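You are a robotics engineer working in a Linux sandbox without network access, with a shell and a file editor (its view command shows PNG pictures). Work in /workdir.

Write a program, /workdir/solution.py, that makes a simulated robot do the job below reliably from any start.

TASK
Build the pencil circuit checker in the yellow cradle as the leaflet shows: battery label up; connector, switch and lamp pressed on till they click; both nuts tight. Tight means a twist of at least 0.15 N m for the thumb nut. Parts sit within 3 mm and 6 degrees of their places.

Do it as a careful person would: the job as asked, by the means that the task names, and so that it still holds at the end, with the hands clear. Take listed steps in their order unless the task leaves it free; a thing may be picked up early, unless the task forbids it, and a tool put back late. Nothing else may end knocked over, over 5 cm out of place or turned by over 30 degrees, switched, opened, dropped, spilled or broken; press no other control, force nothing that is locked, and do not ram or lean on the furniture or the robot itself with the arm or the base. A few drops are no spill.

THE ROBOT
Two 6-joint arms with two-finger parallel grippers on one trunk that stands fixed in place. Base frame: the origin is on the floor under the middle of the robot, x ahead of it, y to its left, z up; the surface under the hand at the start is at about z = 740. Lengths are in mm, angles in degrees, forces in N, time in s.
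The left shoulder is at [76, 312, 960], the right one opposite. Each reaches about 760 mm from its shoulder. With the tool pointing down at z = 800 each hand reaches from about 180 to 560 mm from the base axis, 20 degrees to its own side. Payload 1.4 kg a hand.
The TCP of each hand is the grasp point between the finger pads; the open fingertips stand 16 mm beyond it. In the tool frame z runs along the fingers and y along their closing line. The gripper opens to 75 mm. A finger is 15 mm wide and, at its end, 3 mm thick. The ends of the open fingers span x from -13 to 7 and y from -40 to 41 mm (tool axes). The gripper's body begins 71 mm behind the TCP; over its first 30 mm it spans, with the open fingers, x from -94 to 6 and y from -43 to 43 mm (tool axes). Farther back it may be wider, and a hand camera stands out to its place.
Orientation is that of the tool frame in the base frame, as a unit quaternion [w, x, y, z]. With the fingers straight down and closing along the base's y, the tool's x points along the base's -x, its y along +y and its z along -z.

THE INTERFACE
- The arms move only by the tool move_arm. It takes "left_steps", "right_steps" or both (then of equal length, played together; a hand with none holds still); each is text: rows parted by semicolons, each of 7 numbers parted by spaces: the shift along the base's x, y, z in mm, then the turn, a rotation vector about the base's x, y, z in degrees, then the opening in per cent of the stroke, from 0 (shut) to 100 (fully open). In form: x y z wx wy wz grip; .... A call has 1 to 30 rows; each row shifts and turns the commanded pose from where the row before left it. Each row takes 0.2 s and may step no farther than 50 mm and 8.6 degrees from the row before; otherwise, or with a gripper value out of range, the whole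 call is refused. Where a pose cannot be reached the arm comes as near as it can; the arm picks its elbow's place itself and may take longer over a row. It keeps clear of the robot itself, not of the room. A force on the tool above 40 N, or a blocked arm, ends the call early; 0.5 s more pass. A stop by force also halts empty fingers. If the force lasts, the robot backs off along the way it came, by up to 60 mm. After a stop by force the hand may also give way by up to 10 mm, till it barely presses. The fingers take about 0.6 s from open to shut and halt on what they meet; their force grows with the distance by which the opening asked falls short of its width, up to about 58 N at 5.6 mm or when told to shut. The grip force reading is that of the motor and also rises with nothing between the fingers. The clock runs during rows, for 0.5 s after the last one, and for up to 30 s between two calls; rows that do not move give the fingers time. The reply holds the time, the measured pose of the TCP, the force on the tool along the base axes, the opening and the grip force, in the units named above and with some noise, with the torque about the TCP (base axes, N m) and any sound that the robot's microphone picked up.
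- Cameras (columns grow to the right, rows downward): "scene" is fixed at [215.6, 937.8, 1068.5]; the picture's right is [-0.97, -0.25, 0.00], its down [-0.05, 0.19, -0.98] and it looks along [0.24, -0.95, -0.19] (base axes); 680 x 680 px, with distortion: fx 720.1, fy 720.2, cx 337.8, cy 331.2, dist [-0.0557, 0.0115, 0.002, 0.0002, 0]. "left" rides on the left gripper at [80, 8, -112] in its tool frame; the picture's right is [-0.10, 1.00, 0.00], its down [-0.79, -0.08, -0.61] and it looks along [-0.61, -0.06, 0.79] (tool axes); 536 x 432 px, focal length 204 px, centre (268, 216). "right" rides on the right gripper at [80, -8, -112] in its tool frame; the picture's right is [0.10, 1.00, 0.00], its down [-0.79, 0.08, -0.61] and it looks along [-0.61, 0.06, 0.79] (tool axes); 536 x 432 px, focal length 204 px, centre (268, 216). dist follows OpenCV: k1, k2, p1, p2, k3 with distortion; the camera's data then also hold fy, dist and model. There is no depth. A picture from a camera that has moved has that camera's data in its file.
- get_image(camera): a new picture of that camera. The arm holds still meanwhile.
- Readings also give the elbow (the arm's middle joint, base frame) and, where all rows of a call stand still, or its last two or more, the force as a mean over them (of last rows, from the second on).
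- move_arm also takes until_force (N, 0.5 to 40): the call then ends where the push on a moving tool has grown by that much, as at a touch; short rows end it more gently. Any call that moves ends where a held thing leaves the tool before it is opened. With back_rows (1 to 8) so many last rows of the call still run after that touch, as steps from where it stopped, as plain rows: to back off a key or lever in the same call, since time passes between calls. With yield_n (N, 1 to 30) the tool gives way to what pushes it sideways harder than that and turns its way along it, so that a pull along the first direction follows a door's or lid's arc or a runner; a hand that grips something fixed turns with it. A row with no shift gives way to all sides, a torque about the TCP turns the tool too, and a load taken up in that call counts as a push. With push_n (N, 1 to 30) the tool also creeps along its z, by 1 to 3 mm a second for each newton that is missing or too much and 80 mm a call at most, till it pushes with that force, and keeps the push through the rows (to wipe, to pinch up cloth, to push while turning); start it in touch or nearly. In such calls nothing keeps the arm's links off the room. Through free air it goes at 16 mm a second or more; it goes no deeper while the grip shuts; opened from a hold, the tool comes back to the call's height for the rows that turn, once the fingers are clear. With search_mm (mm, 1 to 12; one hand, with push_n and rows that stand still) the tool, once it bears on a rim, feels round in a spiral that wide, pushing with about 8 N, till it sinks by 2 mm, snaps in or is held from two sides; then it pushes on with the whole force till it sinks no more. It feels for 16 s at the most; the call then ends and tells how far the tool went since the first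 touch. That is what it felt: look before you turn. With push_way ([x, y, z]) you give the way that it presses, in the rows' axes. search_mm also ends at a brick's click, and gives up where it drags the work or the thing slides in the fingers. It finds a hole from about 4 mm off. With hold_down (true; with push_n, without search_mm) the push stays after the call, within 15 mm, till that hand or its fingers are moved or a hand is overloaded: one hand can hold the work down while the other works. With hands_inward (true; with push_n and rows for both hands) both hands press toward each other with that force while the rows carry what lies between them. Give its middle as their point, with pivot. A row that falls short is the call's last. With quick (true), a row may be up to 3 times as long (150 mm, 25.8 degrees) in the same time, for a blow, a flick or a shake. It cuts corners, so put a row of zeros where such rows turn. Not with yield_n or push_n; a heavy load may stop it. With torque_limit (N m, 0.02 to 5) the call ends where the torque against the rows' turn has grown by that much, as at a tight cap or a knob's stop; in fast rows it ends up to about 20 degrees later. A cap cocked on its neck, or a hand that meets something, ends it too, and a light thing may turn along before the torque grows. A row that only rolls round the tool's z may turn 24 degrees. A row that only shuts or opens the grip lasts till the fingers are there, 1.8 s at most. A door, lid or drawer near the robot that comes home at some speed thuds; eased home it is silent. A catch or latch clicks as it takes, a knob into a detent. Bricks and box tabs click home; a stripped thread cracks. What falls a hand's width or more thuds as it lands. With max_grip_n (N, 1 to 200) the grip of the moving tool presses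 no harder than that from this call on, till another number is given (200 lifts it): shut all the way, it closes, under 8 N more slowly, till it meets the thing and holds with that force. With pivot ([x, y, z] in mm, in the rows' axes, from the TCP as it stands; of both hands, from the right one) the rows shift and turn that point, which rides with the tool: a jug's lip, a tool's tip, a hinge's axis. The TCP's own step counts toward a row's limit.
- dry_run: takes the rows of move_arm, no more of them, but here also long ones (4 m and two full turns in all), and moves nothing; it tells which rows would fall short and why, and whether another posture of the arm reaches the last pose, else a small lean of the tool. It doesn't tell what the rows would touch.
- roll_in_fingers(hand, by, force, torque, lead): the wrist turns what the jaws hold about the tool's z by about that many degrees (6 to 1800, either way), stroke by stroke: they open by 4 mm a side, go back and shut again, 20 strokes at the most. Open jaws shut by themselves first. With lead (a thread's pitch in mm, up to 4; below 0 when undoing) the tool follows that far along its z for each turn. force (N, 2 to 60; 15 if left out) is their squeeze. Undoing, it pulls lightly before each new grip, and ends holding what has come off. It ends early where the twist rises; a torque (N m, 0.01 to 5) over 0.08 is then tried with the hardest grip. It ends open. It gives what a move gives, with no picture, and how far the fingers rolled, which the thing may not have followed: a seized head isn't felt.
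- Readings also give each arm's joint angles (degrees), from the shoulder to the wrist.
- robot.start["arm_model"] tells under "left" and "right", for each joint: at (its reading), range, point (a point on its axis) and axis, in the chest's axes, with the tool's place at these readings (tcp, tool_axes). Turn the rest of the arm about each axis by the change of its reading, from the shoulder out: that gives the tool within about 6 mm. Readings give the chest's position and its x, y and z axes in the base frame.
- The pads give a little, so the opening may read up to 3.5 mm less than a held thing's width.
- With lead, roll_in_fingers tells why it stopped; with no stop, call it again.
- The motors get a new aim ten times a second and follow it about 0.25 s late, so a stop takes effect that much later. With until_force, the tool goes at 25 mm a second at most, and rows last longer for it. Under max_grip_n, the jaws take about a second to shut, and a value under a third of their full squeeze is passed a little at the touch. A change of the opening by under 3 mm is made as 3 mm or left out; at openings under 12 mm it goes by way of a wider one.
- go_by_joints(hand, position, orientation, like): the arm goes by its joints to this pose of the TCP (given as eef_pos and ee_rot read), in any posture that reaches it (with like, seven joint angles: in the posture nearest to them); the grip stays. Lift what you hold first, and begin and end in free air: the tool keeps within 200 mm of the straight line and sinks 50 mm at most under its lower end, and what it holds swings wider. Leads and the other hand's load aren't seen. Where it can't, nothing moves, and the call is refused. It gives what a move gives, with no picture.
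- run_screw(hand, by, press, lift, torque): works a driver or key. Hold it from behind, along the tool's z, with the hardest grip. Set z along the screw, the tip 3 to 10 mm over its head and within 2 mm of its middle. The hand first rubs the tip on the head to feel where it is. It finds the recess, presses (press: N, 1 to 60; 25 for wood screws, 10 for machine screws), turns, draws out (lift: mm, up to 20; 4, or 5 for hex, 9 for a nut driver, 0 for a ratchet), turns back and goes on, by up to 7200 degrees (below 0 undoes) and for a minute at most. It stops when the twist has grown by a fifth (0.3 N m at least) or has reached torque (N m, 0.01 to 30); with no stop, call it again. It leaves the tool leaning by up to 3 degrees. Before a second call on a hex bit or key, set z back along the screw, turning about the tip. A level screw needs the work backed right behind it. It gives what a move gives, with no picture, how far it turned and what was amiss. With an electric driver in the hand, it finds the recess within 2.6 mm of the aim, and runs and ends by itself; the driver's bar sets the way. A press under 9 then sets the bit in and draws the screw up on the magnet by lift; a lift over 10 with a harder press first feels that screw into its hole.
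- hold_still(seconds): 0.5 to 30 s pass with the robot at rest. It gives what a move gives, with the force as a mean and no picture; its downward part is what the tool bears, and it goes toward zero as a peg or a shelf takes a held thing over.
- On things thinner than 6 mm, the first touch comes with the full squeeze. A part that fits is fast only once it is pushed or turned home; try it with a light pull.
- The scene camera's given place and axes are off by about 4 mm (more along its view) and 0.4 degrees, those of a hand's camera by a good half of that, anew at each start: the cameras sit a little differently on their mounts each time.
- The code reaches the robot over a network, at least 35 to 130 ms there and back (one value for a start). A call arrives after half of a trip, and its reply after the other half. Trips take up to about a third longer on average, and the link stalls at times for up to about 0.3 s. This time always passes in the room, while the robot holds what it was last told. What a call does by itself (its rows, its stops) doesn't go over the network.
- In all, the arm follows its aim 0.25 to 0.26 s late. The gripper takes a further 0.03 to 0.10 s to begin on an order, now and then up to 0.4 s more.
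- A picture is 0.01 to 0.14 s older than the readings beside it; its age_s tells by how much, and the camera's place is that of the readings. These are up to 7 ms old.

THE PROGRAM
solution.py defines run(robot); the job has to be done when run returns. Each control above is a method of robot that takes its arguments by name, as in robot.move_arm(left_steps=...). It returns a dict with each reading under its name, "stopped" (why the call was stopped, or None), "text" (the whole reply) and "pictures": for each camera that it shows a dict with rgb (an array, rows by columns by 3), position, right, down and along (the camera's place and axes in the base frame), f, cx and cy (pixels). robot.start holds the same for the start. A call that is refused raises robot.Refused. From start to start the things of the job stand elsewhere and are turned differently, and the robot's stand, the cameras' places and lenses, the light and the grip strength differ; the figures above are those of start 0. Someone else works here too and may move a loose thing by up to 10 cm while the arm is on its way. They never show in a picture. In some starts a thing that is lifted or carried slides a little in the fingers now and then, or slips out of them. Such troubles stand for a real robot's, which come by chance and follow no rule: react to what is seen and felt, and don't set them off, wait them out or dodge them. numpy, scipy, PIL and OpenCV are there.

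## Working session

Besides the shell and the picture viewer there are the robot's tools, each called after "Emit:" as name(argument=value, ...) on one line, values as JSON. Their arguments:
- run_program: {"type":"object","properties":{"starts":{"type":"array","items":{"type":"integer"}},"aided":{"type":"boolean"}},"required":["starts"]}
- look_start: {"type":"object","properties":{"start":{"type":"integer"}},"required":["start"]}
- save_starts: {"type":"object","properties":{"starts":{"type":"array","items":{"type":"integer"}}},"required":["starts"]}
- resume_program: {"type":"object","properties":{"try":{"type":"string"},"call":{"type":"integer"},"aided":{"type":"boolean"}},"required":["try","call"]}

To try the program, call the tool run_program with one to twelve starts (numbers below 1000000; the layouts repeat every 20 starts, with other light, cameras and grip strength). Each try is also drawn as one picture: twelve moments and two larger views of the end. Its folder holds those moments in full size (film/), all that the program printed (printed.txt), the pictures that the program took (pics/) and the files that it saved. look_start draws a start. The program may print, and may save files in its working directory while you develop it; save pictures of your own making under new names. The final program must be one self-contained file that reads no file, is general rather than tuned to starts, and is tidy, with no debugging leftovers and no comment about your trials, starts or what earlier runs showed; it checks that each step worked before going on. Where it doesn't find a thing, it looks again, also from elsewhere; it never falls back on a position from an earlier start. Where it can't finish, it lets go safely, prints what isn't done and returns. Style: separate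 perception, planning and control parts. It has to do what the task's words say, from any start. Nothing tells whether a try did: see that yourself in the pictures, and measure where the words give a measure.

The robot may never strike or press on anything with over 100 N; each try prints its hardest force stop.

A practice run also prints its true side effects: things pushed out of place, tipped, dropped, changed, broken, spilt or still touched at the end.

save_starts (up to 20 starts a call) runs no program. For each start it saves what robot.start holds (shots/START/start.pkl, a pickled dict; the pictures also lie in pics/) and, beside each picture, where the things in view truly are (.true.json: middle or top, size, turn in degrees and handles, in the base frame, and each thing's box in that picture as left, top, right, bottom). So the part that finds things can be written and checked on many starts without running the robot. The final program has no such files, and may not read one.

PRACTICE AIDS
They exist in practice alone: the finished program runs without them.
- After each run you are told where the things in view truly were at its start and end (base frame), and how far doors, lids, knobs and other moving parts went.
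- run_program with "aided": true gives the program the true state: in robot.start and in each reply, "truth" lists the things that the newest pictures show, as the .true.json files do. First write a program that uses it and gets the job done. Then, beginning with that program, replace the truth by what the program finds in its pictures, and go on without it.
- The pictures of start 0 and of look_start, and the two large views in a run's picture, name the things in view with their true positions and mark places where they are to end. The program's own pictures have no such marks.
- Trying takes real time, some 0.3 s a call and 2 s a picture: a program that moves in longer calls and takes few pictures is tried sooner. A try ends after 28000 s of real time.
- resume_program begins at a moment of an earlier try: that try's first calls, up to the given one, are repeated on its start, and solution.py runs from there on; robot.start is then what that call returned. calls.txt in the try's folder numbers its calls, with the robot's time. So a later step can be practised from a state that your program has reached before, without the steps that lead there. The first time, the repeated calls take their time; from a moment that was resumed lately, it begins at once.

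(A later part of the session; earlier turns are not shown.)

```bash
cd /workdir && cat src/g_plan.py
```

```text
# ======================================================================================
# Planning: which hand takes a part, how, and where to
# ======================================================================================

Grip = collections.namedtuple("Grip", "tool width cost")    # tool: the tool's pose in the part's frame
Transfer = collections.namedtuple("Transfer", "hand grip opening source destination final")

GAPS = (13.0, 9.0, 5.0)     # by which the open fingers may be wider than a part
PAD_GIVE = 1.0
REGRIP_COST = 25.0
LIGHT_PUSH, FIRM_PUSH = 5.0, 27.5
SIGHTLINE = np.array([-0.3, 0, 0.954])      # from a hand's camera past its fingers, in the tool's frame
PENCIL_ROOM = [box((55, 122), (-34, 34), (0, 30), WOOD, spacing=3)]


class Step:
    """A part's place on its seat, which is the cradle or a part in it, and its way there.

    entry: how far above its place the part is free of the cradle.
    rest: where, from its place, it gets to without a push or a turn.
    push: the most newtons with which it is pushed from there.
    fast: whether the part has clicked home or been screwed tight.
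    """

    def __init__(self, name, kind, seat, place, yaw, entry, rest=(0, 0, 0), push=0.0):
        self.name, self.part, self.seat, self.place = name, Thing(kind, pose()), seat, pose(place, (0, 0, yaw))
        self.entry, self.rest, self.push, self.fast = entry, np.array(rest, float), push, False

    @property
    def goal(self):
        return self.seat.frame @ self.place

    def admits(self, frame):
        """Whether a part in that pose is in its place, or on its way there from where it comes to rest."""
        kind, goal = self.part.kind, self.goal
        miss = step_between(goal, kind.nearest_twin(frame, goal))
        off = miss[:3] - np.clip(miss[:3], 0, self.rest * (kind is not PENCIL))
        askew = miss[3:] * (kind is not PENCIL, 1, kind is not NUT)
        return norm(off[:2]) < 2.5 and abs(off[2]) < 2.5 and norm(askew) < 6

    def ways(self):
        """For each way round in which the part may go in, poses that it passes, last one first."""
        start = shifted(self.goal, self.rest)
        if self.part.kind is NUT:
            return [[start @ pose(turn=(0, 0, yaw))] for yaw in range(0, 90, 15)]
        return [[self.goal, start]]


def leaflet(cradle):
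    """The steps in their order.  The connector's place is where it touches the battery's terminals."""
    near, far = STUDS_X
    battery = Step("battery", BATTERY, cradle, (-2.6, 0, 13.7), 0, 9)
    return [battery,
            Step("connector", CONNECTOR, battery.part, (32.2, 0, 0.4), 0, 16, (2.8, 0, 0), LIGHT_PUSH),
            Step("right pencil", PENCIL, cradle, (29.6, -NOTCH_Y, 19), 0, 6.5, (2.4, 0, 0), LIGHT_PUSH),
            Step("left pencil", PENCIL, cradle, (29.6, NOTCH_Y, 19), 0, 6.5, (2.4, 0, 0), LIGHT_PUSH),
            Step("far clamp bar", BAR, cradle, (far, 0, 27), 90, 19.5),
            Step("near clamp bar", BAR, cradle, (near, 0, 27), 90, 19.5),
            Step("near thumb nut", NUT, cradle, (near, 0, 40.3), 0, 10.7, (0, 0, 7)),
            Step("far thumb nut", NUT, cradle, (far, 0, 40.3), 0, 10.7, (0, 0, 7)),
            Step("switch", SWITCH, cradle, (SOCKET_X, 15, 20.3), 90, 8, (0, 0, 7), FIRM_PUSH),
            Step("lamp", LAMP, cradle, (SOCKET_X, -15, 20.3), 90, 8, (0, 0, 7), FIRM_PUSH)]


def likeliest_shift(place, snags):
    """How far beside its place, as that is seen, to lower a thing that has caught at these spots."""
    shifts = np.array([(x, y, 0) for x in range(-10, 11) for y in range(-10, 11)]) / 5
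    odds = np.exp(-np.linalg.norm(shifts, axis=1) ** 1.5)
    for snag in snags:
        odds *= 1 - 0.7 * np.exp(-np.sum((place + shifts - snag)[:, :2] ** 2, axis=1) / 0.7)
    return shifts[odds.argmax()]


@functools.cache
def grips_for(kind):
    grips = []
    for axis, sign, handle in itertools.product(kind.jaws, (1, -1), kind.handles):
        if axis == 0 and handle:
            continue
        jaw, extent = np.eye(3)[axis], kind.corners[:, axis]
        middle = jaw * (extent.min() + extent.max()) / 2 + (handle, 0, 0)
        for angle, depth in itertools.product(np.arange(0, 360, 7.5), (3, 1.5, 0, -2)):
            along = rot(jaw * angle) @ np.roll(jaw, 1)
            turn = np.c_[np.cross(sign * jaw, along), sign * jaw, along]
            grips.append(Grip(pose(middle + (depth - FINGER_TIP) * along, turn), np.ptp(extent),
                              0.45 * (3 - depth) ** 2 + 0.1 * abs(handle)))
    return grips


def bounds_of(bodies):
    pieces = [(solid, frame) for solids, frame in bodies for solid in solids]
    corners = [apply(frame, solid.corners) for solid, frame in pieces]
    return pieces, np.array([points.min(0) for points in corners]), np.array([points.max(0) for points in corners])


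class Obstacles:
    def __init__(self, bodies):
        self.pieces, self.lows, self.highs = bounds_of(bodies)

    def clearance(self, bodies, enough):
        """The least distance of the bodies from the obstacles, up to what is enough."""
        pieces, lows, highs = bounds_of(bodies)
        gaps = np.maximum(lows[:, None] - self.highs, self.lows - highs[:, None]).max(2)
        for i, j in np.argwhere(gaps < enough):
            if gaps[i, j] < enough and enough > 0:
                (solid, frame), (other, other_frame) = pieces[i], self.pieces[j]
                between = inv(other_frame) @ frame
                gap = min(other.distance(apply(between, solid.points)).min(),
                          solid.distance(apply(inv(between), other.points)).min())
                enough = min(enough, max(gap, gaps[i, j]))
        return enough

    def gripper_clearance(self, tool, opening):
        """The room that the fingertips have; the rest of the gripper counts as 4 mm larger."""
        *fingers, palm = gripper_bodies(tool, opening)
        room = self.clearance([(solids[2:], frame) for solids, frame in fingers] + [palm, (CAMERA_BODY, tool)], 9) - 4
        return self.clearance([(solids[:2], frame) for solids, frame in fingers], room)

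    def crowding(self, frames, grip, gap):
        """A cost for how close a grip comes to the obstacles at these poses, and when opened at the first."""
        room = self.gripper_clearance(frames[0] @ grip.tool, grip.width + gap)
        for frame in frames:
            if room > 0.2:
                room = min(room, self.gripper_clearance(frame @ grip.tool, grip.width - PAD_GIVE))
        return 16 / (room + 1) - 16 / 6 if room > 0.2 else np.inf


class Planner:
    def __init__(self, hands, bench):
        self.hands, self.bench = hands, bench

    def awkwardness(self, tools, floors):
        """For each hand, how awkward it is to have the tool at these poses; inf where it cannot be."""
        costs = np.full((len(self.hands), *tools.shape[:-2]), np.inf, np.float32)
        free = tools[..., 2, 2] < -0.55
        margins = 1.2 + 0.06 * np.linalg.norm(GRIPPER_CORNERS[:, ::2] - (0, FINGER_TIP), axis=1) - 0.36
        lowest = (tools[free][:, 2, :3] @ GRIPPER_CORNERS.T - margins).min(1) + tools[free][:, 2, 3]
        free[free] = lowest > np.broadcast_to(floors, free.shape)[free]
        tools = tools[free]
        lifted = pose((0, 0, 45)) @ tools
        lean = np.degrees(np.arccos(np.minimum(-tools[:, 2, 2], 1)))
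        for hand, cost in zip(self.hands, costs):
            spare = np.minimum(hand.spare(tools), hand.spare(lifted))
            away = np.linalg.norm(tools[:, :2, 3] - hand.shoulder[:2], axis=1)
            strain = 40 / np.maximum(spare, 1) + lean / 10 + (lean / 18) ** 2 + away / 150
            cost[free] = np.where(spare > 3, strain, np.inf)
        return costs

    def holds(self, kind, frames):
        """The awkwardness of each hand's each grip on a part at each of these poses: [pose, hand, grip]."""
        tools = np.array([grip.tool for grip in grips_for(kind)])
        return np.array([self.awkwardness(frame @ tools, support_level(frame[:3, 3])) for frame in frames])

    def misgiving(self, hand, tool, place):
        """A cost for a pose that is close to the robot's body, or hides a place behind it, or has failed before."""
        eye, place = apply(inv(self.bench.base), [(tool @ hand.mount)[:3, 3], place])
        sightline = np.min([solid.distance(np.linspace(eye, place, 12)) for solid in TORSO], axis=0)
        failures = sum(norm(np.delete(step_between(tool, failed), 2)) < 20 for failed in hand.failures)
        return 20 * (sightline.min() < 12) + max(0.0, 65 - sightline[0]) / 2 + 12 * failures

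    def choose(self, thing, ways, costs, final):
        """The best transfer that touches nothing, given the costs of the ways of putting the thing down."""
        grips, sources = grips_for(thing.kind), [thing.frame @ twin for twin in thing.kind.twins]
        picks = self.holds(thing.kind, sources) + [grip.cost for grip in grips]
        beside_board = [(BOARD, pose())] if support_level(thing.place) < 0 else []
        obstacles = Obstacles(self.bench.obstacles(thing) + beside_board)

        @functools.cache
        def taking(source, grip):
            return min((obstacles.crowding([sources[source]], grips[grip], gap) + (GAPS[0] - gap) / 2, gap)
                       for gap in GAPS)

        @functools.cache
        def putting(way, grip):
            return obstacles.crowding(ways[way], grips[grip], GAPS[-1] - 2)

        options = [(picks[source, side, grip] + costs[way, side, grip], source, way, side, grip)
                   for source, side, grip in np.argwhere(np.isfinite(picks + costs.min(0)))
                   for way in np.argsort(costs[:, side, grip])[:12]]
        best, least = None, np.inf
        for cost, source, way, side, index in sorted(options):
            if cost >= least - 0.2:
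                break
            hand, grip, ends = self.hands[side], grips[index], (sources[source], ways[way][0])
            extra, gap = taking(source, index)
            if cost + extra < least:
                cost += putting(way, index) + sum(self.misgiving(hand, end @ grip.tool, end[:3, 3]) for end in ends)
            if cost + extra < least - 0.2:
                best, least = Transfer(hand, grip, grip.width + gap, *ends, final), cost + extra
        note('  plan', thing.kind.name, final, '%.1f' % least, best and (best.hand.side, 'open %.0f/%.0f' % (best.opening, best.grip.width), best.grip.tool[:3, 3], 'pick z,x', (best.source @ best.grip.tool)[:3, 2], (best.source @ best.grip.tool)[:3, 0], 'put', best.destination[:3, 3], best.destination[2, :3], (best.destination @ best.grip.tool)[:3, 2], (best.destination @ best.grip.tool)[:3, 0]))  #D
        return best

    def goal_costs(self, step):
        """The awkwardness of each grip at its worst over the step's movement."""
        return np.array([self.holds(step.part.kind, way).max(0) for way in step.ways()])

    def straight_in(self, thing, step):
        return self.choose(thing, step.ways(), self.goal_costs(step), True)

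    def free_places(self, thing):
        """A few open places on the mat: near the thing, and where both hands reach."""
        places = np.array(list(itertools.product(range(-130, 111, 20), range(-290, 291, 20))), float)
        _, lows, highs = bounds_of(self.bench.obstacles(thing) + [(PENCIL_ROOM, self.bench.cradle.frame)])
        outside = np.maximum(lows[:, :2] - places[:, None], places[:, None] - highs[:, :2]).clip(0)
        room = np.minimum(np.linalg.norm(outside, axis=2).min(1), (MAT_HALF - np.abs(places)).min(1) + 15)
        reaches = np.array([np.linalg.norm(places - hand.shoulder[:2], axis=1) for hand in self.hands])
        merit = np.minimum(room - min(thing.kind.radius, 40), 45) - 0.1 * abs(reaches.min(0) - 380)
        near, shared = 0.04 * np.linalg.norm(places - thing.place[:2], axis=1), 0.25 * reaches.max(0).clip(480)
        for drawback in (near, shared, near, shared):
            place = places[(merit - drawback).argmax()]
            merit[np.linalg.norm(places - place, axis=1) < 70] = -np.inf
            yield place

    def stations(self, thing):
        """Poses in which the thing could be laid down, each with the poses from which it would settle there."""
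        kind, stations = thing.kind, []
        leans = [rot(angle * way) for way in np.eye(3) for angle in (-22.5, -15, 15, 22.5)]
        is_plug = kind in PLUGS
        for place, turn in itertools.product(self.free_places(thing), kind.lies):
            if not (is_plug and turn[2, 2] > 0.9):
                turns = [turn] + [turn @ lean for lean in leans if not is_plug and (turn @ lean)[2] @ turn[2] < 0.99]
                stations.append([kind.resting(place, leaning, 0.0) for leaning in turns])
        for rest in self.bench.rests:
            if is_plug and rest.kind is PLUG_REST:
                slot = raised(rest.frame, PLUG_REST_LEVEL)
                frames = [slot @ pose(turn=lean) @ pose((0, 0, 12)) for lean in [np.eye(3)] + leans[:8]]
                stations.append([raised(frame, PLUG_REST_LEVEL - apply(frame, kind.solids[0].corners)[:, 2].min())
                                 for frame in frames])
        others = Obstacles([body for body in self.bench.obstacles(thing) if body[0] is not PLUG_REST.solids])
        return [frames for frames in stations if others.clearance([(kind.solids[:1], frames[0])], 5) >= 5]

    def by_way_of_mat(self, thing, step):
        """A transfer to where the thing can be taken anew, in as few stages as may be."""
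        kind, stations = thing.kind, self.stations(thing)
        picks = np.array([self.holds(kind, [frames[0] @ twin for twin in kind.twins]).min(0) for frames in stations])
        picks += [grip.cost for grip in grips_for(kind)]
        destinations = [frame for frames in stations for frame in frames]
        station = np.repeat(np.arange(len(stations)), [len(frames) for frames in stations])
        leans = np.array([kind.angle_between(frame, frames[0]) for frames in stations for frame in frames])
        puts = self.holds(kind, destinations) + np.float32(leans[:, None, None] / 3)
        onward, goals, obstacles = self.goal_costs(step), step.ways(), Obstacles(self.bench.obstacles(thing))
        for way, side, index in np.argwhere(np.isfinite(onward)):
            goal, grip = goals[way][0], grips_for(kind)[index]
            onward[way, side, index] += (obstacles.crowding(goals[way], grip, GAPS[-1] - 2)
                                         + self.misgiving(self.hands[side], goal @ grip.tool, goal[:3, 3]))
        onward = onward.min(0)
        for _ in range(3):
            costs = puts + (picks + onward).min((1, 2))[station, None, None] + REGRIP_COST
            onward = np.minimum(onward, costs.min(0))
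        return self.choose(thing, [[frame] for frame in destinations], costs, False)

    def refuge(self, hand):
        """A pose in which a hand can lay down what it holds, or None."""
        thing = Thing(hand.held.kind, hand.load)
        grip, obstacles = Grip(inv(hand.held.frame), hand.opening + PAD_GIVE, 0), Obstacles(self.bench.obstacles())
        frames = np.array([station[0] @ twin for station in self.stations(thing) for twin in thing.kind.twins])
        costs = self.awkwardness(frames.reshape(-1, 4, 4) @ grip.tool, 0.0)[self.hands.index(hand)]
        for frame in frames[np.argsort(costs)[:np.isfinite(costs).sum()]]:
            if obstacles.crowding([frame], grip, GAPS[-1]) + self.misgiving(hand, frame @ grip.tool, frame[:3, 3]) < 8:
                return frame
        return None

    @staticmethod
    def lookout(hand, back, height):
        """A pose so far before and above the cradle, or as near to that as the hand easily gets."""
        ahead = max(CRADLE_MIDDLE[0] - back, hand.calibration.base[0, 3] + 290)
        tool = pointing_down((ahead, 0, height), -hand.shoulder[1] / 15, 5)
        homeward = unit((hand.shoulder - tool[:3, 3]) * (1, 1, 0))
        nearer = (shifted(tool, distance * homeward) for distance in range(0, 200, 10))
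        return next((other for other in nearer if hand.spare(other) > 5), tool)

    def vantage(self, place, distance, swing=0, hands=None):
        """A hand and a pose from which it sees a place beside its fingers, from that far or farther, or None."""
        obstacles, options = Obstacles(self.bench.obstacles()), []
        for hand, turn, pitch in itertools.product(hands or self.hands, range(-90, 91, 15), range(-20, 41, 10)):
            outward = place - hand.shoulder
            tool = pointing_down((0, 0, 0), np.degrees(np.arctan2(outward[1], outward[0])) / 2 + turn, pitch)
            cost = abs(turn - swing) + abs(pitch - 10) + norm(outward[:2]) / 4 + 30 * hand.parked
            for farther in (0, 20, 50):
                tool = shifted(tool, place - apply(tool, hand.mount[:3, 3] + (distance + farther) * SIGHTLINE))
                if hand.spare(tool) > 4 and tool[2, 3] > 60:
                    options.append((cost + farther, hand, tool))
        for _, hand, tool in sorted(options, key=lambda option: option[0]):
            bodies = gripper_bodies(tool, FULL_OPENING) + [(CAMERA_BODY, tool)]
            if obstacles.clearance(bodies, 15) >= 15 and self.misgiving(hand, tool, place) < 2:
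                return hand, tool
        return None

    def release_opening(self, hand):
        """The widest of a few openings at which a hand's fingers touch nothing."""
        obstacles = Obstacles(self.bench.obstacles())
        roomy = (gap for gap in GAPS if obstacles.gripper_clearance(hand.tool, hand.opening + gap) > 1)
        return hand.opening + next(roomy, GAPS[-1])

    def pinch(self, place):
        """A hand and its pose for closing along the cradle with the fingertips at a place, or None."""
        options = []
        for hand, yaw, pitch in itertools.product(self.hands, (90, -90), range(-30, 31, 5)):
            tool = raised(pointing_down(place, yaw, pitch) @ pose((0, 0, -FINGER_TIP)), abs(pitch) / 10)
            spare = min(hand.spare(tool), hand.spare(raised(tool, 45)))
            if spare > 3:
                cost = abs(pitch) / 2 + 40 / spare + 3 * hand.parked + self.misgiving(hand, tool, place)
                options.append((cost, hand, tool))
        return min(options, key=lambda option: option[0])[1:] if options else None

    def strokes(self, nut):
        """The hand, its first pose about a nut and the angle of the longest easy clockwise stroke, or None."""
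        obstacles = Obstacles(self.bench.obstacles(nut))
        yaws, options = np.arange(200, -201, -5), []
        for pitch in range(0, 46, 5):
            grips = np.array([pointing_down((0, 0, 0), yaw, pitch) for yaw in yaws])
            grips = grips @ pose((0, 0, 3 - pitch / 20 - FINGER_TIP))
            tools = pose(nut.place) @ grips
            clear = np.array([obstacles.gripper_clearance(tool, 32) > 1.5 for tool in tools])
            for hand in self.hands:
                good = clear & (hand.spare(tools) > 4) & (hand.spare(pose((0, 0, 25)) @ tools) > 2)
                good[good] = [self.misgiving(hand, tool, nut.place) < 8 for tool in tools[good]]
                for first, end in np.flatnonzero(np.diff(np.r_[False, good, False])).reshape(-1, 2):
                    excess = max(0, end - first - 19) // 2 if pitch else 0
                    sweep = yaws[first + excess] - yaws[end - excess - 1]
                    options += [(sweep - 0.6 * pitch, hand, grips[first + excess], sweep)] * int(sweep >= 30)
        return max(options, key=lambda option: option[0])[1:] if options else None
```

```bash
cd /workdir && sed -n 385,460p runs/025_start244/trace.txt | sed 's/array//g; s/  */ /g; s/\[ /[/g; s/ \]/]/g; s/, / /g' | cut -c1-230; cat dev/tru.py
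```

```text
STEP left pencil
 plan pencil True 21.5 ('right' 'open 21/8' ([-1.85 0.  14.08]) 'pick z,x' ([-0.07 0.11 -0.99]) ([0.5  -0.86 -0.13]) 'put' ([29.98 22.58 19.]) ([0. 0. 1.]) ([0.13 -0.  -0.99]) ([-0.99 0.  -0.13]))
 #219 t=354/886 l 17 [-53.9 383.6 127.1 2.4 7.3 22.6] g75 F [-1.24 -0.49 -0.22] T [0.02 0.01 0.0] w 74.8 0.0 
 #220 t=361/893 r 30 [95.8 461.8 -162.5 10.2 0.7 120.2] g21 F [0.4 -0.5 0.5] T [0.0 -0.06 -0.04] w 20.8 0.0 
 #221 look [-107.4 148.1 49.] off [2.6 -3.4 -1.2 -0.2 -0.1 -0.3] 
 recheck [4.11 -6.71 -0.07] 0.41 1.16
 #222 t=364/898 r 10 [0.8 -3.3 -19.1 0.6 0.2 0.5] g21 F [-0.9 -1.0 0.1] T [-0.03 0.0 0.0] w 20.8 0.1 
 #223 look [-107.5 145.3 29.7] off [-0.6 -0.6 -0.2 -0.1 -0.1 0.1] 
 recheck [0.09 -0.14 -0.01] 0.41 1.11
 #224 t=366/901 r 3 [1.2 -0.8 -12.2 0. -0.5 -0.8] g21 F [-0.5 0.0 0.6] T [-0.02 -0.02 0.02] w 20.8 0.1 
 #225 look [-107.2 145.3 18.1] off [-1. -0. -0.3 -0. 0.1 0.2] 
 recheck [0.02 -0.07 0.02] 0.40 1.08
 at grip [1.17 -0.96 -0.52 -0.42 -0.09 -0.66]
 #226 t=367/904 r 2 [0.6 -1.2 -0.6 -0.3 -0. -0.4] g21 F [-2.2 -0.4 0.5] T [0.01 0.02 0.0] w 20.5 0.1 
 #227 look [-106.7 144.5 16.4] off [-0.8 -0.2 -0.3 -0. 0.1 0.1] 
 recheck [-0.28 0.52 -0.02] 0.38 1.10
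 at grip [0.38 0.41 1.21 -0.03 -0.11 -0.19]
 #228 t=369/910 r 8 [0. 0. 0. 0. 0. 0.] g0 {'max_grip_n': 200.0} F [-0.24 0.23 1.58] T [-0.01 -0.03 0.04] w 6.5 43.8 
 #229 look [-105.9 144.5 16.3] off [-0.8 -0.5 -0.7 -0.2 0.1 0.2] 
 unflush [-0.9 0.12 -1.16 -0.01 -0.03 -0.06]
 gripped [0.59 0.12 -1.35 -0.01 -0.03 -0.06] before [-0.71 0.18 -1.18 -0.11 -0.03 -0.13]
 #230 t=376/921 r 30 [121.4 -108.5 55.8 -8.8 -9.7 -111.4] g0 F [-2.3 -1.6 0.2] T [0.0 0.04 0.01] w 6.5 44.2 
 #231 t=378/924 r 6 [8. -7.4 -25.1 -0.3 -0.9 -8.] g0 F [1.1 0.3 0.6] T [-0.05 0.02 0.06] w 6.5 44.2 
 #232 look [31.1 23.2 50.7] off [-0.7 0.2 -0.3 -0. -0.1 0.1] 
 watch [32.09 23.32 38.39] in hand [-0. -0.01 0.55 0.33 -1.24 -0.2]
 seat [0.3 -0.47 0.] -0.19
 #233 t=381/929 r 10 [0.1 -0.7 -9.9 -0.1 0.1 0.1] g0 F [-0.3 -0.4 1.0] T [-0.01 0.0 -0.01] w 6.5 43.7 
 #234 look [31.5 21.6 40.5] off [0.2 -0.3 -0. -0. -0.2 -0.] 
 watch [32.53 21.56 29.61] in hand [-0. -0.08 1.84 0.38 0.59 -0.09]
 seat [0.23 -0.48 0.] -0.20
 line up [-0.2 0.82 -0.04 -0.08 -0.05 0.28]
 #235 t=384/934 r 10 [-0.3 0.6 -0.1 -0.1 -0.1 0.2] g0 F [-0.8 0.0 0.1] T [0.01 0.01 -0.03] w 6.5 44.4 
 #236 look [31.2 21.8 40.4] off [0.1 -0.8 0.2 0. -0. -0.2] 
 watch [32.22 21.8 29.55] in hand [-0. -0.02 1.61 0.38 0.79 0.]
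 seat [0.18 -0.51 0.] -0.22
 line up [0.07 0.58 -0.18 -0.2 -0.36 -0.02]
 #237 t=387/939 r 10 [-0.1 0.6 -0.4 -0.1 -0.3 0.1] g0 F [-1.1 0.2 0.8] T [0.0 0.01 -0.02] w 6.5 44.6 
 #238 look [31.6 22.5 40.1] off [0.4 -0.7 0. -0.1 -0. -0.1] 
 watch [32.66 22.52 29.4] in hand [0. 0.06 1.55 0.44 0.15 0.05]
 seat [0.06 -0.53 0.] -0.26
 line up [-0.45 -0.12 -0.08 -0.05 0.05 -0.13]
 #239 t=388/943 r 3 [-0.5 0.2 -5.1 -0.1 0. -0.] g0 F [0.0 0.0 1.4] T [0.0 0.11 -0.04] w 6.5 44.3 
 #240 look [31.4 22.4 35.5] off [-0. -0. -0.1 -0. 0. -0.] 
 watch [32.54 22.4 25.93] in hand [-0. -0.04 2.41 0.29 -0.59 0.02]
 lowered 4.0 [-0.32 -0.07 -0.88 -0.13 0.22 -0.14] 1.2
 #241 t=390/947 r 3 [-0.2 -0.1 -5.2 -0.2 0.3 -0.1] g0 F [-0.1 0.0 2.4] T [-0.02 0.22 0.03] w 6.5 44.4 
 #242 look [31.3 22.4 33.2] off [0.3 0.3 0.5 0. -0.1 -0.] 
 watch [32.46 22.22 23.19] in hand [-0. -0.19 1.62 0.14 -0.32 -0.23]
 lowered -1.0 [-0.24 0.01 -3.82 -0.22 0.38 -0.07] 4.4
 #243 t=392/951 r 4 [0. 0. -0.3 -0. 0.1 0.1] g0 F [1.2 0.2 6.6] T [0.03 -0.12 -0.01] w 6.5 44.7 
 #244 look [31.4 22.5 32.2] off [0.3 -0.1 0.2 0. -0. -0.] 
 watch [32.49 22.2 22.89] in hand [-0. -0.25 2.11 0.06 0.46 -0.16]
 lowered -1.0 [-0.27 -0.02 -3.1 -0.24 0.2 -0.02] 3.4
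 CAUGHT at 2.4 spot [0. 0.] landed [0.27 0.02] lead [-0.14 -0.01]
 #245 t=393/955 r 2 [-0.3 0. 6. 0. -0.2 0.1] g0 F [-0.6 -1.1 -0.3] T [0.01 -0.03 0.0] w 6.5 44.4 
 #246 t=396/959 r 10 [-0. -0.1 -0.5 -0. 0. -0.] g0 F [0.9 -0.2 0.6] T [0.0 0.01 -0.01] w 6.5 44.0 
 #247 look [30.6 22.7 34.8] off [-0.3 -0.1 -0.3 -0. 0.1 0.1] 
 watch [31.65 22.46 26.22] in hand [-0. -0.06 2.49 0.44 0.89 -0.11]
 seat [-0.06 -0.49 0.] -0.18
 line up [-0.1 -0.13 -0.2 -0.25 -0.19 0.07]
 #248 t=397/963 r 3 [-0.1 -0.1 -3.1 -0.2 -0.2 0.1] g0 F [-1.4 -1.9 0.9] T [0.03 -0.04 0.03] w 6.5 44.2 
 #249 look [30.5 22.5 32.4] off [0.3 -0.3 0.7 0.1 -0.1 -0.1] 
 watch [31.56 22.12 23.89] in hand [-0. -0.19 2.18 0.09 0.37 -0.12]
 lowered 2.0 [0.14 0.13 -1.08 -0.15 -0.31 0.09] 1.6
 #250 t=398/968 r 3 [0. 0. -3.3 -0.1 -0.2 0.1] g0 F [2.0 0.5 7.4] T [0.0 0.06 -0.02] w 6.5 44.1 
 #251 look [30.4 22.5 32.2] off [0.9 -0.5 0.8 0.1 -0.2 -0.1] 
 watch [31.58 22.14 24.02] in hand [-0. -0.14 2.18 0.12 0.92 -0.05]
 lowered -1.0 [0.12 0.15 -4.17 -0.35 -0.25 0.11] 4.6
 #252 t=400/973 r 4 [-0.2 -0.1 -0.5 -0. -0.3 0.] g0 F [0.1 -1.3 7.2] T [0.05 0.0 0.02] w 6.5 44.8 
 #253 look [30.5 22.6 32.2] off [0.9 -0.7 0.9 0.1 -0.1 -0.1] 
 watch [31.66 22.18 24.26] in hand [-0. -0.13 2.1 0.14 0.75 -0.04]
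 lowered -1.0 [0.03 0.11 -4.47 -0.4 -0.44 0.11] 5.2
 CAUGHT at 4.2 spot [-0.4 -0.] landed [-0.43 -0.11] lead [-0.12 0.05]
 #254 t=402/976 r 2 [0.5 0.8 7.8 0. -0.1 -0.] g0 F [0.2 0.0 -0.1] T [0.05 0.06 -0.02] w 6.5 44.1 
 #255 t=404/979 r 10 [-0. -0.1 -0.6 -0. 0. 0.] g0 F [-0.9 0.9 0.6] T [-0.02 0.02 -0.03] w 6.5 44.4 
 #256 look [30.6 23.8 35.6] off [0.1 0.1 0.3 -0.1 -0.1 0.] 
import pickle,sys,json,numpy as np
# tru.py run start name from to : true place of a part (mat frame of the start) at each view where it changed
run,start,name=sys.argv[1:4]; a,b=(list(map(int,sys.argv[4:]))+[9999])[:2] if len(sys.argv)>4 else (0,9999)
L=pickle.load(open(f'/workdir/runs/{int(run):03d}_start{start}/log.pkl','rb')); last=[]
V=[e for e in L if e['kind']=='view' and e['truth']]
things=lambda e: e['truth']['things'] if isinstance(e['truth'],dict) else e['truth']
board=next(np.r_[t['centre'][:2],752] for e in V for t in things(e) if 'work board' in t['name'])
for e in V:
    if a<=e['n']<=b:
        for t in things(e):
            p=np.array(t['centre'])-board
            if name in t['name'] and all(np.abs(p-q).max()>0.45 for q in last[-3:]):
                last.append(p); print(e['n'],p.round(1),t.get('size'),t.get('yaw',t.get('turn')))
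```

```bash
cd /workdir && sed -n 683,800p runs/025_start244/trace.txt | grep -v " look \|  seat\|weights" | sed 's/array//g; s/  */ /g; s/\[ /[/g; s/ \]/]/g; s/, / /g' | cut -c1-150 | awk 'NR<26 || NR>52'
```

```text
left pencil: it keeps catching on the way down
 #356 t=518/1234 r 30 [-123.8 111.3 50.4 11.6 15.1 110.3] g0 F [-0.5 -0.3 -0.4] T [0.01 0.01 -0.03] w 6.5 43.7 
 #357 t=520/1238 r 6 [-10.1 8.4 -42.1 2. 0.3 7.7] g0 F [-0.1 0.2 0.5] T [-0.02 0.02 -0.02] w 6.5 43.6 
 watch [-109.1 149.6 23.87] in hand [0.14 0.08 -0.31 -0.47 -0. -0.28]
 #359 t=523/1243 r 10 [-2.1 3.2 -9.4 0.9 -0.2 0.6] g0 F [-0.2 -1.0 -0.4] T [0.02 0.01 0.01] w 6.5 44.2 
 watch [-111.94 153.91 15.07] in hand [0.11 0.06 0.02 -0.46 0.02 -0.2]
 line up [0.81 -0.96 -0.05 -0.22 -0.26 -0.46]
 #361 t=526/1247 r 10 [0.7 -0.7 -0.1 -0.1 -0.3 -0.3] g0 F [0.4 -0.7 0.2] T [-0.03 0.04 0.0] w 6.5 44.1 
 watch [-111.45 153.23 14.54] in hand [0.07 0.04 0.16 -0.53 -0.05 -0.1]
 line up [0.29 -0.3 0.6 0.19 -0.05 -0.08]
 #363 t=527/1250 r 3 [0.1 -0.2 -3.9 0.2 -0. -0.] g0 F [-1.8 -0.6 0.2] T [-0.04 0.03 -0.01] w 6.5 43.4 
 watch [-111.58 153.08 10.45] in hand [0.01 0.01 0.12 -0.42 -0.01 -0.03]
 lowered 7.3 [0.38 -0.17 0.49 0.33 -0.07 -0.08] -0.1
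 #365 t=528/1253 r 3 [-0.1 -0.4 -4.3 0.2 0. -0.] g0 F [-1.3 -1.2 7.9] T [0.0 -0.01 0.02] w 6.5 43.6 
 watch [-111.48 153.2 9.6] in hand [0. 0. 0.04 -0.28 0.07 -0.02]
 lowered 3.2 [0.28 -0.3 -2.89 -0.15 0.31 -0.06] 2.9
 #367 t=530/1258 r 3 [-0.1 -0.6 -4.3 -0. 0.2 -0.] g0 F [-0.3 -0.8 15.0] T [-0.05 0.06 -0.02] w 6.5 44.1 
 watch [-111.47 153.18 9.48] in hand [0. 0. -0. -0.24 0.09 -0.03]
 lowered -1.0 [0.27 -0.28 -6.97 -0.17 0.24 -0.02] 7.0
 #369 t=531/1262 r 4 [0.1 -0.2 -0.1 0.1 -0. -0.] g0 F [-1.9 -2.7 16.5] T [-0.05 0.01 0.04] w 6.5 44.2 
 watch [-111.44 153.17 9.35] in hand [-0. -0. -0.15 0.08 0.25 -0.02]
 lowered -1.0 [0.24 -0.27 -6.97 -0.27 0.1 0.12] 7.2
 CAUGHT at 6.2 spot [0. 0.] landed [-0.24 0.27] lead [0.12 -0.14]
 #371 t=533/1266 r 3 [0.2 -0.5 10.2 -0.1 -0.2 0.1] g0 F [-0.3 1.0 -0.1] T [0.01 -0.03 0.02] w 6.5 44.3 
 #372 t=535/1270 r 10 [0.1 -0.1 -0.5 -0. -0. -0.] g0 F [-0.3 -1.1 0.9] T [-0.04 0.01 0.0] w 6.5 44.2 
 lowered -1.0 [-0.45 0.15 -7.01 0.14 -0.12 -0.09] 7.1
 #391 t=554/1317 r 4 [0. -0.2 -0.1 0.1 -0. -0.] g0 F [-0.8 -2.2 16.9] T [-0.02 0.01 0.03] w 6.5 44.5 
 watch [-111.13 152.1 9.59] in hand [-0.01 -0. 0.05 -0.04 0.2 0.]
 lowered -1.0 [-0.47 0.2 -7.04 -0.05 -0.06 0.24] 7.2
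 CAUGHT at 6.2 spot [-0.4 -0.6] landed [0.07 -0.8] lead [-0.23 -0.21]
 #393 t=555/1321 r 2 [0. 0. 0. 0. 0. 0.] g20 F [-0.68 -1.98 13.4] T [-0.06 0.09 0.03] w 19.4 0.0 
 #394 t=557/1324 r 6 [4.3 3.6 35.7 0.6 -0.5 -0.2] g20 F [-0.9 0.4 0.9] T [0.0 0.01 -0.01] w 19.7 0.0 
 #395 t=564/1334 r 30 [94.8 -138.6 30. -18.4 0.3 -105.4] g75 F [-1.6 -1.3 0.7] T [0.0 0.03 0.0] w 75.1 0.1 
STEP left pencil
 #397 t=567/1339 r 11 [-102.6 132.7 17.8 1.6 1.5 40.6] g75 F [-1.36 -1.46 0.07] T [0.03 -0.01 -0.02] w 75.1 0.0 
 #399 t=570/1343 r 9 [-1.4 5.1 2.2 -1.6 -2.5 -28.8] g75 F [-0.81 -1.88 0.16] T [0.01 -0.03 0.01] w 75.1 0.0 
 #401 t=572/1347 r 9 [3.8 0.4 0.8 -2.2 -3.3 -30.7] g75 F [0.85 1.33 -0.21] T [-0.04 0.03 -0.01] w 75.1 0.1 
 found pencil 1.65 [-146.42 226.52 -8.49] [0. 0. 1.] -90
 found pencil 1.64 [-108.13 147.92 3.51] [0. 0. 1.] -60
 plan pencil True inf None
 plan pencil False inf None
left pencil: no hand can take it
 #403 t=586/1373 r 11 [101.6 -139.3 -19.3 3. 3.7 18.5] g75 F [-0.2 -0.4 1.0] T [-0.02 0.02 0.02] w 75.1 0.0 
STEP left pencil
 #405 t=591/1380 r 18 [-190.6 -327.4 136.4 3.3 10.1 -14.7] g75 F [-0.9 0.99 -0.72] T [0.0 -0.02 0.0] w 75.1 0.0 
 #406 t=595/1385 l 18 [23.7 -302. -140.9 0.4 -7.6 10.6] g75 F [0.1 0.2 1.0] T [0.01 0.06 0.0] w 74.8 0.1 
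 #408 t=598/1389 l 11 [-5.7 -5. -2.2 -0.2 -1.1 -29.6] g75 F [-0.4 -0.6 1.0] T [0.02 -0.01 0.02] w 74.8 0.1 
 #410 t=601/1394 l 12 [-7.9 -2.4 0.3 -0.7 0.2 -31.] g75 F [-0.3 -0.5 0.6] T [-0.02 -0.01 0.03] w 74.8 0.0 
 found pencil 1.62 [-146.83 242.89 -8.49] [0. 0. 1.] -90
 found pencil 0.78 [-162.73 124.01 17.51] [0. 0. 1.] 90
STEP left pencil
 plan pencil True inf None
 plan pencil False inf None
left pencil: no hand can take it
 #412 t=618/1424 l 18 [-11.2 307.7 140. 4.3 6.9 48.6] g75 F [-0.91 -0.8 -0.56] T [0.0 0.02 -0.01] w 74.8 0.0 
 #413 t=623/1430 r 18 [189.7 327.4 -139. -2.7 -9.8 15.3] g75 F [-1.5 -0.1 0.6] T [0.02 -0.02 0.02] w 75.1 0.1 
```

```bash
cd /workdir && cat dev/lib.py && cat src/e_find.py
```

```text
import glob,pickle,json,time,sys
sys.path.insert(0,'/workdir/dev')
for _f in sorted(glob.glob('/workdir/src/*.py')): exec(compile(open(_f).read(),_f,'exec'))
from viz import wr,grid
np.set_printoptions(suppress=True,linewidth=200,precision=2)
def start(s): return pickle.load(open(f'/workdir/shots/{s}/start.pkl','rb'))
def truth(s):
    th={}
    for c in ('scene','left','right'):
        for t in json.load(open(f'/workdir/shots/{s}/pics/000_{c}.true.json'))['things']: th[(t['name'],tuple(t['centre']))]=t
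    return list(th.values())
def overlay(v,bodies,size=500,pad=8,flip=True,screens=(),dots=True):
    pts=np.vstack([v.project(apply(fr,visible_edges(v,sol,fr,list(screens))[0])) for sol,fr in bodies])
    allp=np.vstack([v.project(apply(fr,s.corners)) for sol,fr in bodies for s in sol])
    c=(allp.min(0)+allp.max(0))/2; w=(allp.max(0)-allp.min(0)).max()+2*pad; s=size/w
    M=np.array([[s,0,size/2-s*c[0]],[0,s,size/2-s*c[1]]])
    im=np.clip(cv2.warpAffine(v.rgb,M,(size,size),flags=cv2.INTER_CUBIC),0,255).astype(np.uint8)
    if dots:
        for p in pts*s+M[:,2]: cv2.circle(im,(int(round(p[0])),int(round(p[1]))),1,(255,0,255),-1)
    return np.ascontiguousarray(im[::-1,::-1] if flip else im)
PAL=np.uint8([(30,120,80),(0,0,0),(255,255,255),(255,0,0),(0,0,255),(255,220,0),(200,150,110),(150,150,150)])
def rundir(run,s=None): return sorted(glob.glob(f'/workdir/runs/{run:03d}_*'+('' if s is None else f'start{s}')))[0]
def log(run,s=None): return pickle.load(open(rundir(run,s)+'/log.pkl','rb'))
def picture(d,n,side):
    if n:
        calls=[int(l.split()[0]) for l in open(d+'/calls.txt') if 'get_image' in l]
        files=sorted(int(f.split('/')[-1].split('_')[0]) for f in glob.glob(d+'/pics/*.png'))
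        n=files[calls.index(n)-len(calls)]
    p=json.load(open(f'{d}/pics/{n:03d}_{side}.json')); p['rgb']=cv2.imread(f'{d}/pics/{n:03d}_{side}.png')[...,::-1].copy(); return p
def views(run,s=None,only=None):
    d=rundir(run,s); out={}
    for e in log(run,s):
        if e['kind']=='view' and (only is None or e['n'] in only):
            try: p=picture(d,e['n'],e['side'])
            except FileNotFoundError: continue
            v=View(p,e['camera']); v.registered=e['registered']; v.screens=gripper_bodies(e['tool'],e['opening']); v.e=e; v.pic=p; out[e['n']]=v
    return out
def board_of(s): return np.array([t for t in truth(s%20) if 'board' in t['name']][0]['centre'])*[1,1,0]+[0,0,752]
def crop(v,c,r=22,size=160,img=None,interp=cv2.INTER_CUBIC):
    p=v.project(np.array(c,float)); w=2*r*v.focal/((c-v.eye)@v.camera[:3,2]); s=size/w
    M=np.array([[s,0,size/2-s*p[0]],[0,s,size/2-s*p[1]]])
    return np.ascontiguousarray(np.clip(cv2.warpAffine(v.rgb if img is None else img,M,(size,size),flags=interp),0,255).astype(np.uint8)[::-1,::-1])
def label(im,t,c=(255,255,0)):
    im=np.ascontiguousarray(im); cv2.putText(im,str(t),(2,12),0,.42,c,1); return im
KINDS={'kit battery':(BATTERY,90,-1.4),'battery connector':(CONNECTOR,90,.7),'probe pencil':(PENCIL,0,0),'clamp bar':(BAR,0,0),'thumb nut':(NUT,0,0),'plug-in switch':(SWITCH,0,0),'plug-in lamp':(LAMP,0,0)}
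def true_things(tr,b):
    out=[]
    for t in tr:
        if t['name'] in KINDS:
            k,dy,dx=KINDS[t['name']]
            if abs(t['tilt']-(90 if k in (BATTERY,CONNECTOR,PENCIL) else 0))>10: continue
            R=rot((0,0,t['yaw']+dy)); c=t['centre']-b+R[:,0]*dx
            out.append((k,k.resting(c,R,t['foot_top_z'][0]-752)))
    return out
SETS=[(7,3),(8,20),(8,29),(8,33),(8,35),(8,48)]

# ======================================================================================
# Perception: finding the parts
# ======================================================================================

# How often, in per cent, a surface of each colour (rows) is classed as each colour (columns).
# Grey surfaces are bare metal, holes and whatever else may look like anything.
CONFUSION = np.array([[92, 4, 1, 0.3, 0.3, 0.3, 1, 1],
                      [11, 62, 2, 2, 0.5, 4, 3, 16],
                      [4, 4, 71, 1, 0.3, 0.3, 2, 17],
                      [1, 3, 3, 86, 0.3, 0.3, 6, 1],
                      [4, 3, 0.5, 0.3, 91, 0.3, 0.3, 0.5],
                      [3, 4, 1, 1, 0.3, 82, 8, 0.5],
                      [7, 6, 4, 0.5, 0.3, 2, 75, 5],
                      [12.5] * 8])
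LIKELIHOOD = np.log(np.float32(CONFUSION))
CONTRAST = (CONFUSION[:, None] / 100 * (LIKELIHOOD[:, None] - LIKELIHOOD)).sum(2)
CONTRAST[GREY] = 0

SLIDING = np.diag([3.0, 3, 0, 0, 0, 12])[:, [0, 1, 5]]
TUMBLING = np.diag([3.0, 3, 3, 12, 12, 12])
SURE_MERIT = 1.45
LEANING_DOUBT = 0.12    # the support by which a leaning pose has to beat a level one
JOLTS = np.vstack([4.5 * np.eye(6)[:2], -4.5 * np.eye(6)[:2], np.outer((30, -30, 90, -90, 180), np.eye(6)[5])])

# colouring and support: how far the pictures' colours and edges bear the thing out, from 0 to about 1.
Fit = collections.namedtuple("Fit", "score colouring support thing")


def pixel_grid(view, thing, most):
    """At most about so many pixels, as columns and rows, over where a thing would show."""
    outline = view.project(apply(thing.frame, thing.kind.corners))
    low, high = np.clip([outline.min(0), outline.max(0) + 1], 0, view.rgb.shape[1::-1]).astype(int)
    stride = int(np.sqrt(np.prod(high - low) / most)) + 1
    return np.arange(low[0], high[0], stride), np.arange(low[1], high[1], stride), stride


def weigh(thing, views, bodies):
    """How much likelier the views are with the thing among the bodies, and how much if it were there."""
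    gain = due = 0.0
    for view in views:
        columns, rows, stride = pixel_grid(view, thing, 120 * thing.kind.radius)
        if len(columns) and len(rows):
            colours, depths = paint(view, [thing.body], columns, rows)
            others, behind = paint(view, bodies, columns, rows)
            shown = (depths < behind + 1) & ~view.covered[np.ix_(rows, columns)]
            seen = view.colours[np.ix_(rows, columns)]
            gain += stride ** 2 * (LIKELIHOOD[colours, seen] - LIKELIHOOD[others, seen])[shown].sum()
            due += stride ** 2 * CONTRAST[colours, others][shown].sum()
    return gain, due


def cradle_shift(view):
    """The whole squares of the grid by which the cradle shows off its place, or None if it does not show."""
    def weight(shift):
        return weigh(Thing(CRADLE, pose(shift)), [view], [(BOARD, pose(shift))])

    best = np.zeros(3)
    for squares in (range(-10, 11, 5), range(-3, 4)):
        best = max((best + GRID_PITCH * np.array([x, y, 0]) for x in squares for y in squares), key=weight)
    gain, due = weight(best)
    return best if gain > 0.6 * due > 0 else None


def patches(view, mask, size):
    """The pixels of each patch of a mask that may be a thing of that radius on or beside the board."""
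    count, labels = cv2.connectedComponents(cv2.dilate(np.uint8(mask), np.ones((5, 5))))
    all_pixels = np.argwhere(mask)[:, ::-1]
    for label in range(1, count):
        pixels = all_pixels[labels[mask] == label]
        middle = view.on_plane(pixels, 8).mean(0)
        area = len(pixels) * ((middle - view.eye) @ view.camera[:3, 2] / view.focal) ** 2
        if len(pixels) > 12 and 2 * size < area < 120 * size and np.all(np.abs(middle[:2]) < MAT_HALF + 110):
            yield pixels


def pencil_poses(points, level):
    """Poses of a pencil along the straightest run of the points, flush with either end of it."""
    angles = np.radians(np.arange(180))
    offsets = points[:, :2] @ [np.cos(angles), np.sin(angles)]
    on_line = max((np.abs(offsets - offset) < 4.5 for offset in offsets[::len(points) // 12]),
                  key=lambda near: near.sum(0).max())
    points = points[on_line[:, on_line.sum(0).argmax()]]
    middle = points.mean(0)
    way = np.linalg.svd(points - middle, full_matrices=False)[2][0]
    first, last = np.quantile((points - middle) @ way, (0.005, 0.995))
    if last - first < 45:
        return []
    return [PENCIL.resting(middle + along * way, rot((0, 0, np.degrees(np.arctan2(way[1], way[0])) + flip)), level)
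            for along in (first + 83, last - 83) for flip in (0, 180)]


def lying_poses(kind, view, pixels, ledge):
    """The poses, at rest on the ground or on a ledge, in which a thing shows its telltale colour at the pixels."""
    middle = pixels.mean(0, keepdims=True)
    levels = {support_level(view.on_plane(middle, 8)[0] * scale) for scale in (0.92, 1.12)}
    levels |= {ledge} if 3 < ledge < 46 else set()
    if kind is PENCIL:
        return [frame for level in levels | {PENCIL_REST_LEVEL}
                for frame in pencil_poses(view.on_plane(pixels, level + 4), level)]
    frames = [kind.resting((0, 0), turn, level) for turn in kind.lies for level in levels]
    marks = [apply(frame, kind.mark) for frame in frames]
    return [shifted(frame, view.on_plane(middle, mark[2])[0] - mark) for frame, mark in zip(frames, marks)]


def assorted(things, first):
    """The first so many of the things, and of the others the first two of each kind, way up and level."""
    counts = collections.Counter()
    for rank, thing in enumerate(things):
        sort = thing.kind, *np.round(thing.frame[2] / (1, 1, 1, 4))
        counts[sort] += 1
        if rank < first or counts[sort] <= 2:
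            yield thing


def guess_things(view, kinds, bodies, leaning):
    """For each patch of colour that the bodies leave unexplained, a rating and what it might be."""
    height, width = view.colours.shape
    expected, behind = paint(view, bodies, np.arange(width), np.arange(height))
    gains = (LIKELIHOOD[:, view.colours] - LIKELIHOOD[expected, view.colours]) * ~view.covered
    gains = np.ascontiguousarray(np.pad(gains, ((0, 0), (0, 40), (0, 40))))

    def slide(thing):
        columns, rows, stride = pixel_grid(view, thing, 50 * thing.kind.radius)
        colours, depths = paint(view, [thing.body], columns, rows)
        row, column = np.nonzero(depths < behind[np.ix_(rows, columns)] + 15)
        cells = np.ravel_multi_index((colours[row, column], rows[row], columns[column]), gains.shape)
        shift = np.zeros(2, int)
        for steps in (range(-9, 10, 3), range(-2, 3)):
            shifts = shift + np.array(list(itertools.product(steps, steps)))
            gain = gains.take(cells[:, None] + shifts @ (1, gains.shape[2]), mode="wrap").sum(0)
            shift = shifts[gain.argmax()]
        place = view.on_plane(view.project(thing.place)[None] + shift, thing.place[2])[0]
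        return gain.max() * stride ** 2, Thing(thing.kind, pose(place, thing.frame[:3, :3]))

    guesses = []
    for kind in kinds:
        known = cv2.dilate(np.uint8((expected == kind.telltale) | (expected == GREY)), np.ones((3, 3))) > 0
        sheen = (kind.telltale == BLACK) & (view.colours == GREY) & np.isin(expected, (GREEN, YELLOW))
        mask = np.uint8(((view.colours == kind.telltale) | sheen) & ~known & ~view.covered)
        mask = cv2.morphologyEx(mask, cv2.MORPH_OPEN, np.ones((3, 3))) > 0
        for pixels in patches(view, mask, kind.radius):
            backdrop = view.eye[2] + view.rays(pixels)[:, 2] * np.minimum(behind[pixels[:, 1], pixels[:, 0]], 2000)
            ledge = round(np.quantile(backdrop, 0.8)) if leaning else 0
            tried = [slide(Thing(kind, frame)) for frame in lying_poses(kind, view, pixels, ledge)]
            tried.sort(key=lambda guess: -guess[0])
            if tried and tried[0][0] > 60:
                likely = (thing for gain, thing in tried if gain > 0.8 * tried[0][0])
                guesses.append((tried[0][0], list(assorted(likely, 8))[:18]))
    return guesses


def best_views(thing, views, most):
    """The nearest of the views in which the gripper leaves most of the thing to be seen."""
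    def worth(view):
        pixels = view.project(apply(thing.frame, thing.kind.solids[0].points[::5]))
        column, row = pixels[view.inside(pixels)].astype(int).T
        return (np.sum(~view.covered[row, column]) / len(pixels)) ** 2 / norm(thing.place - view.eye)

    return sorted(filter(worth, views), key=worth)[-most:]


def refine(thing, views, bodies, freedom=SLIDING, **options):
    """The thing fitted to the edges in the views, and the share of its edges that they bear out."""
    sights = [(view, view.screens + bodies) for view in views]
    frame, support = fit_edges(sights, thing.kind.solids, thing.frame, freedom, **options)
    return Thing(thing.kind, frame), support


def refine_held(thing, view, bodies, axes):
    """A thing fitted as it may have slid and turned between fingers with these axes."""
    freedom = np.zeros((6, 5))
    freedom[:3, 0], freedom[:3, 1], freedom[3:, 2:] = (0, 0, 2), 0.5 * axes[:, 1], axes * (0.5, 2, 1)
    seen, support = refine(thing, [view], bodies, freedom)
    others = [refine(Thing(thing.kind, raised(thing.frame, height)), [view], bodies, freedom)
              for height in (3, -3) if support < 0.45]
    return max([(seen, support + 0.15)] + others, key=lambda fit: fit[1])[0]


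def lengthwise(thing, views, bodies):
    """A pencil slid along itself to where it fits best, as its edges hardly tell that; any other thing as it is."""
    if thing.kind is not PENCIL:
        return thing
    tried = [Thing(PENCIL, thing.frame @ pose((shift, 0, 0))) for shift in (0, -4, 4, -8, 8, -12, 12, -17, 17)]
    return max(tried, key=lambda pencil: weigh(pencil, views, bodies)[0])


def flush(pencil, view, bodies):
    """A pencil slid a little along itself, till its blunt end is where the view shows it."""
    def weight(shift):
        stub = Kind("stub", [turned([(shift - 86, 4.05), (-70, 4.05)], WOOD, axis=0, sides=6)], WOOD)
        return weigh(Thing(stub, pencil.frame), [view], bodies)[0] - 5 * abs(shift)

    return Thing(PENCIL, pencil.frame @ pose((max(np.arange(-4, 4.5, 0.5), key=weight), 0, 0)))


def rated(thing, views, bodies, leaning=False):
    """The fit of a thing to the views, level or leaning."""
    if leaning:
        thing, support = refine(thing, views, bodies, TUMBLING, reaches=(7, 6, 5, 4, 3, 2, 1.5))
        support -= LEANING_DOUBT
    else:
        thing, support = refine(lengthwise(thing, views, bodies), views, bodies)
    gain, due = weigh(thing, views, bodies)
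    return Fit(gain * (0.25 + support), gain / (due + 100), support, thing)


def polished(fit, views, bodies):
    """The best fit near one, as its edges may have caught on the wrong ones."""
    for _ in range(2):
        if fit.support > 0.52 or fit.colouring < 0.4 or fit.thing.kind is PENCIL:
            break
        others = [rated(Thing(fit.thing.kind, moved(fit.thing.frame, jolt)), views, bodies) for jolt in JOLTS]
        best = max(others, key=lambda other: other.score)
        if best.score < 1.03 * fit.score:
            break
        fit = best
    return fit


def find_things(views, kinds, bodies, leaning=False, hints=()):
    """The things of these kinds that the views show beside the bodies, with their merit, best first.

    leaning: whether to reckon with things that lie askew on others.
    hints: things that may be there.
    """
    guesses = [guess for view in views for guess in guess_things(view, kinds, bodies, leaning)]
    guesses = [[hint] for hint in hints] + [things for _, things in sorted(guesses, key=lambda guess: -guess[0])]
    found = []
    while guesses:
        leader = guesses[0][0]
        known, sights = bodies + [thing.body for _, thing in found], best_views(leader, views, 3)
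        gain, due = weigh(leader, sights, known)
        if gain < (-0.2 if leaning else 0.2) * due + 30:
            del guesses[0]
            continue
        rivals = [thing for things in guesses for thing in things
                  if thing.kind.telltale == leader.kind.telltale and norm(things[0].place - leader.place) < 24]
        guesses = [things for things in guesses if things[0] not in rivals]
        rivals.sort(key=lambda thing: (thing not in hints, -weigh(thing, sights, known)[0]))
        fits = [rated(thing, sights, known) for thing in list(assorted(rivals, 4))[:8]]
        fits.sort(key=lambda fit: -fit.score)
        fits[0] = polished(fits[0], sights, known)
        fits += [rated(fit.thing, sights, known, leaning) for fit in fits[:5] if leaning]
        _, colouring, support, thing = max(fits, key=lambda fit: fit.score)
        astray = np.clip((np.abs(thing.place[:2]) - MAT_HALF).max() / 150, 0, 0.3)
        if colouring > (0.4 if leaning else 0.5) and support > 0.2:
            found.append((min(colouring, 1.0) + support - astray, thing))
    return sorted(found, key=lambda entry: -entry[0])
```

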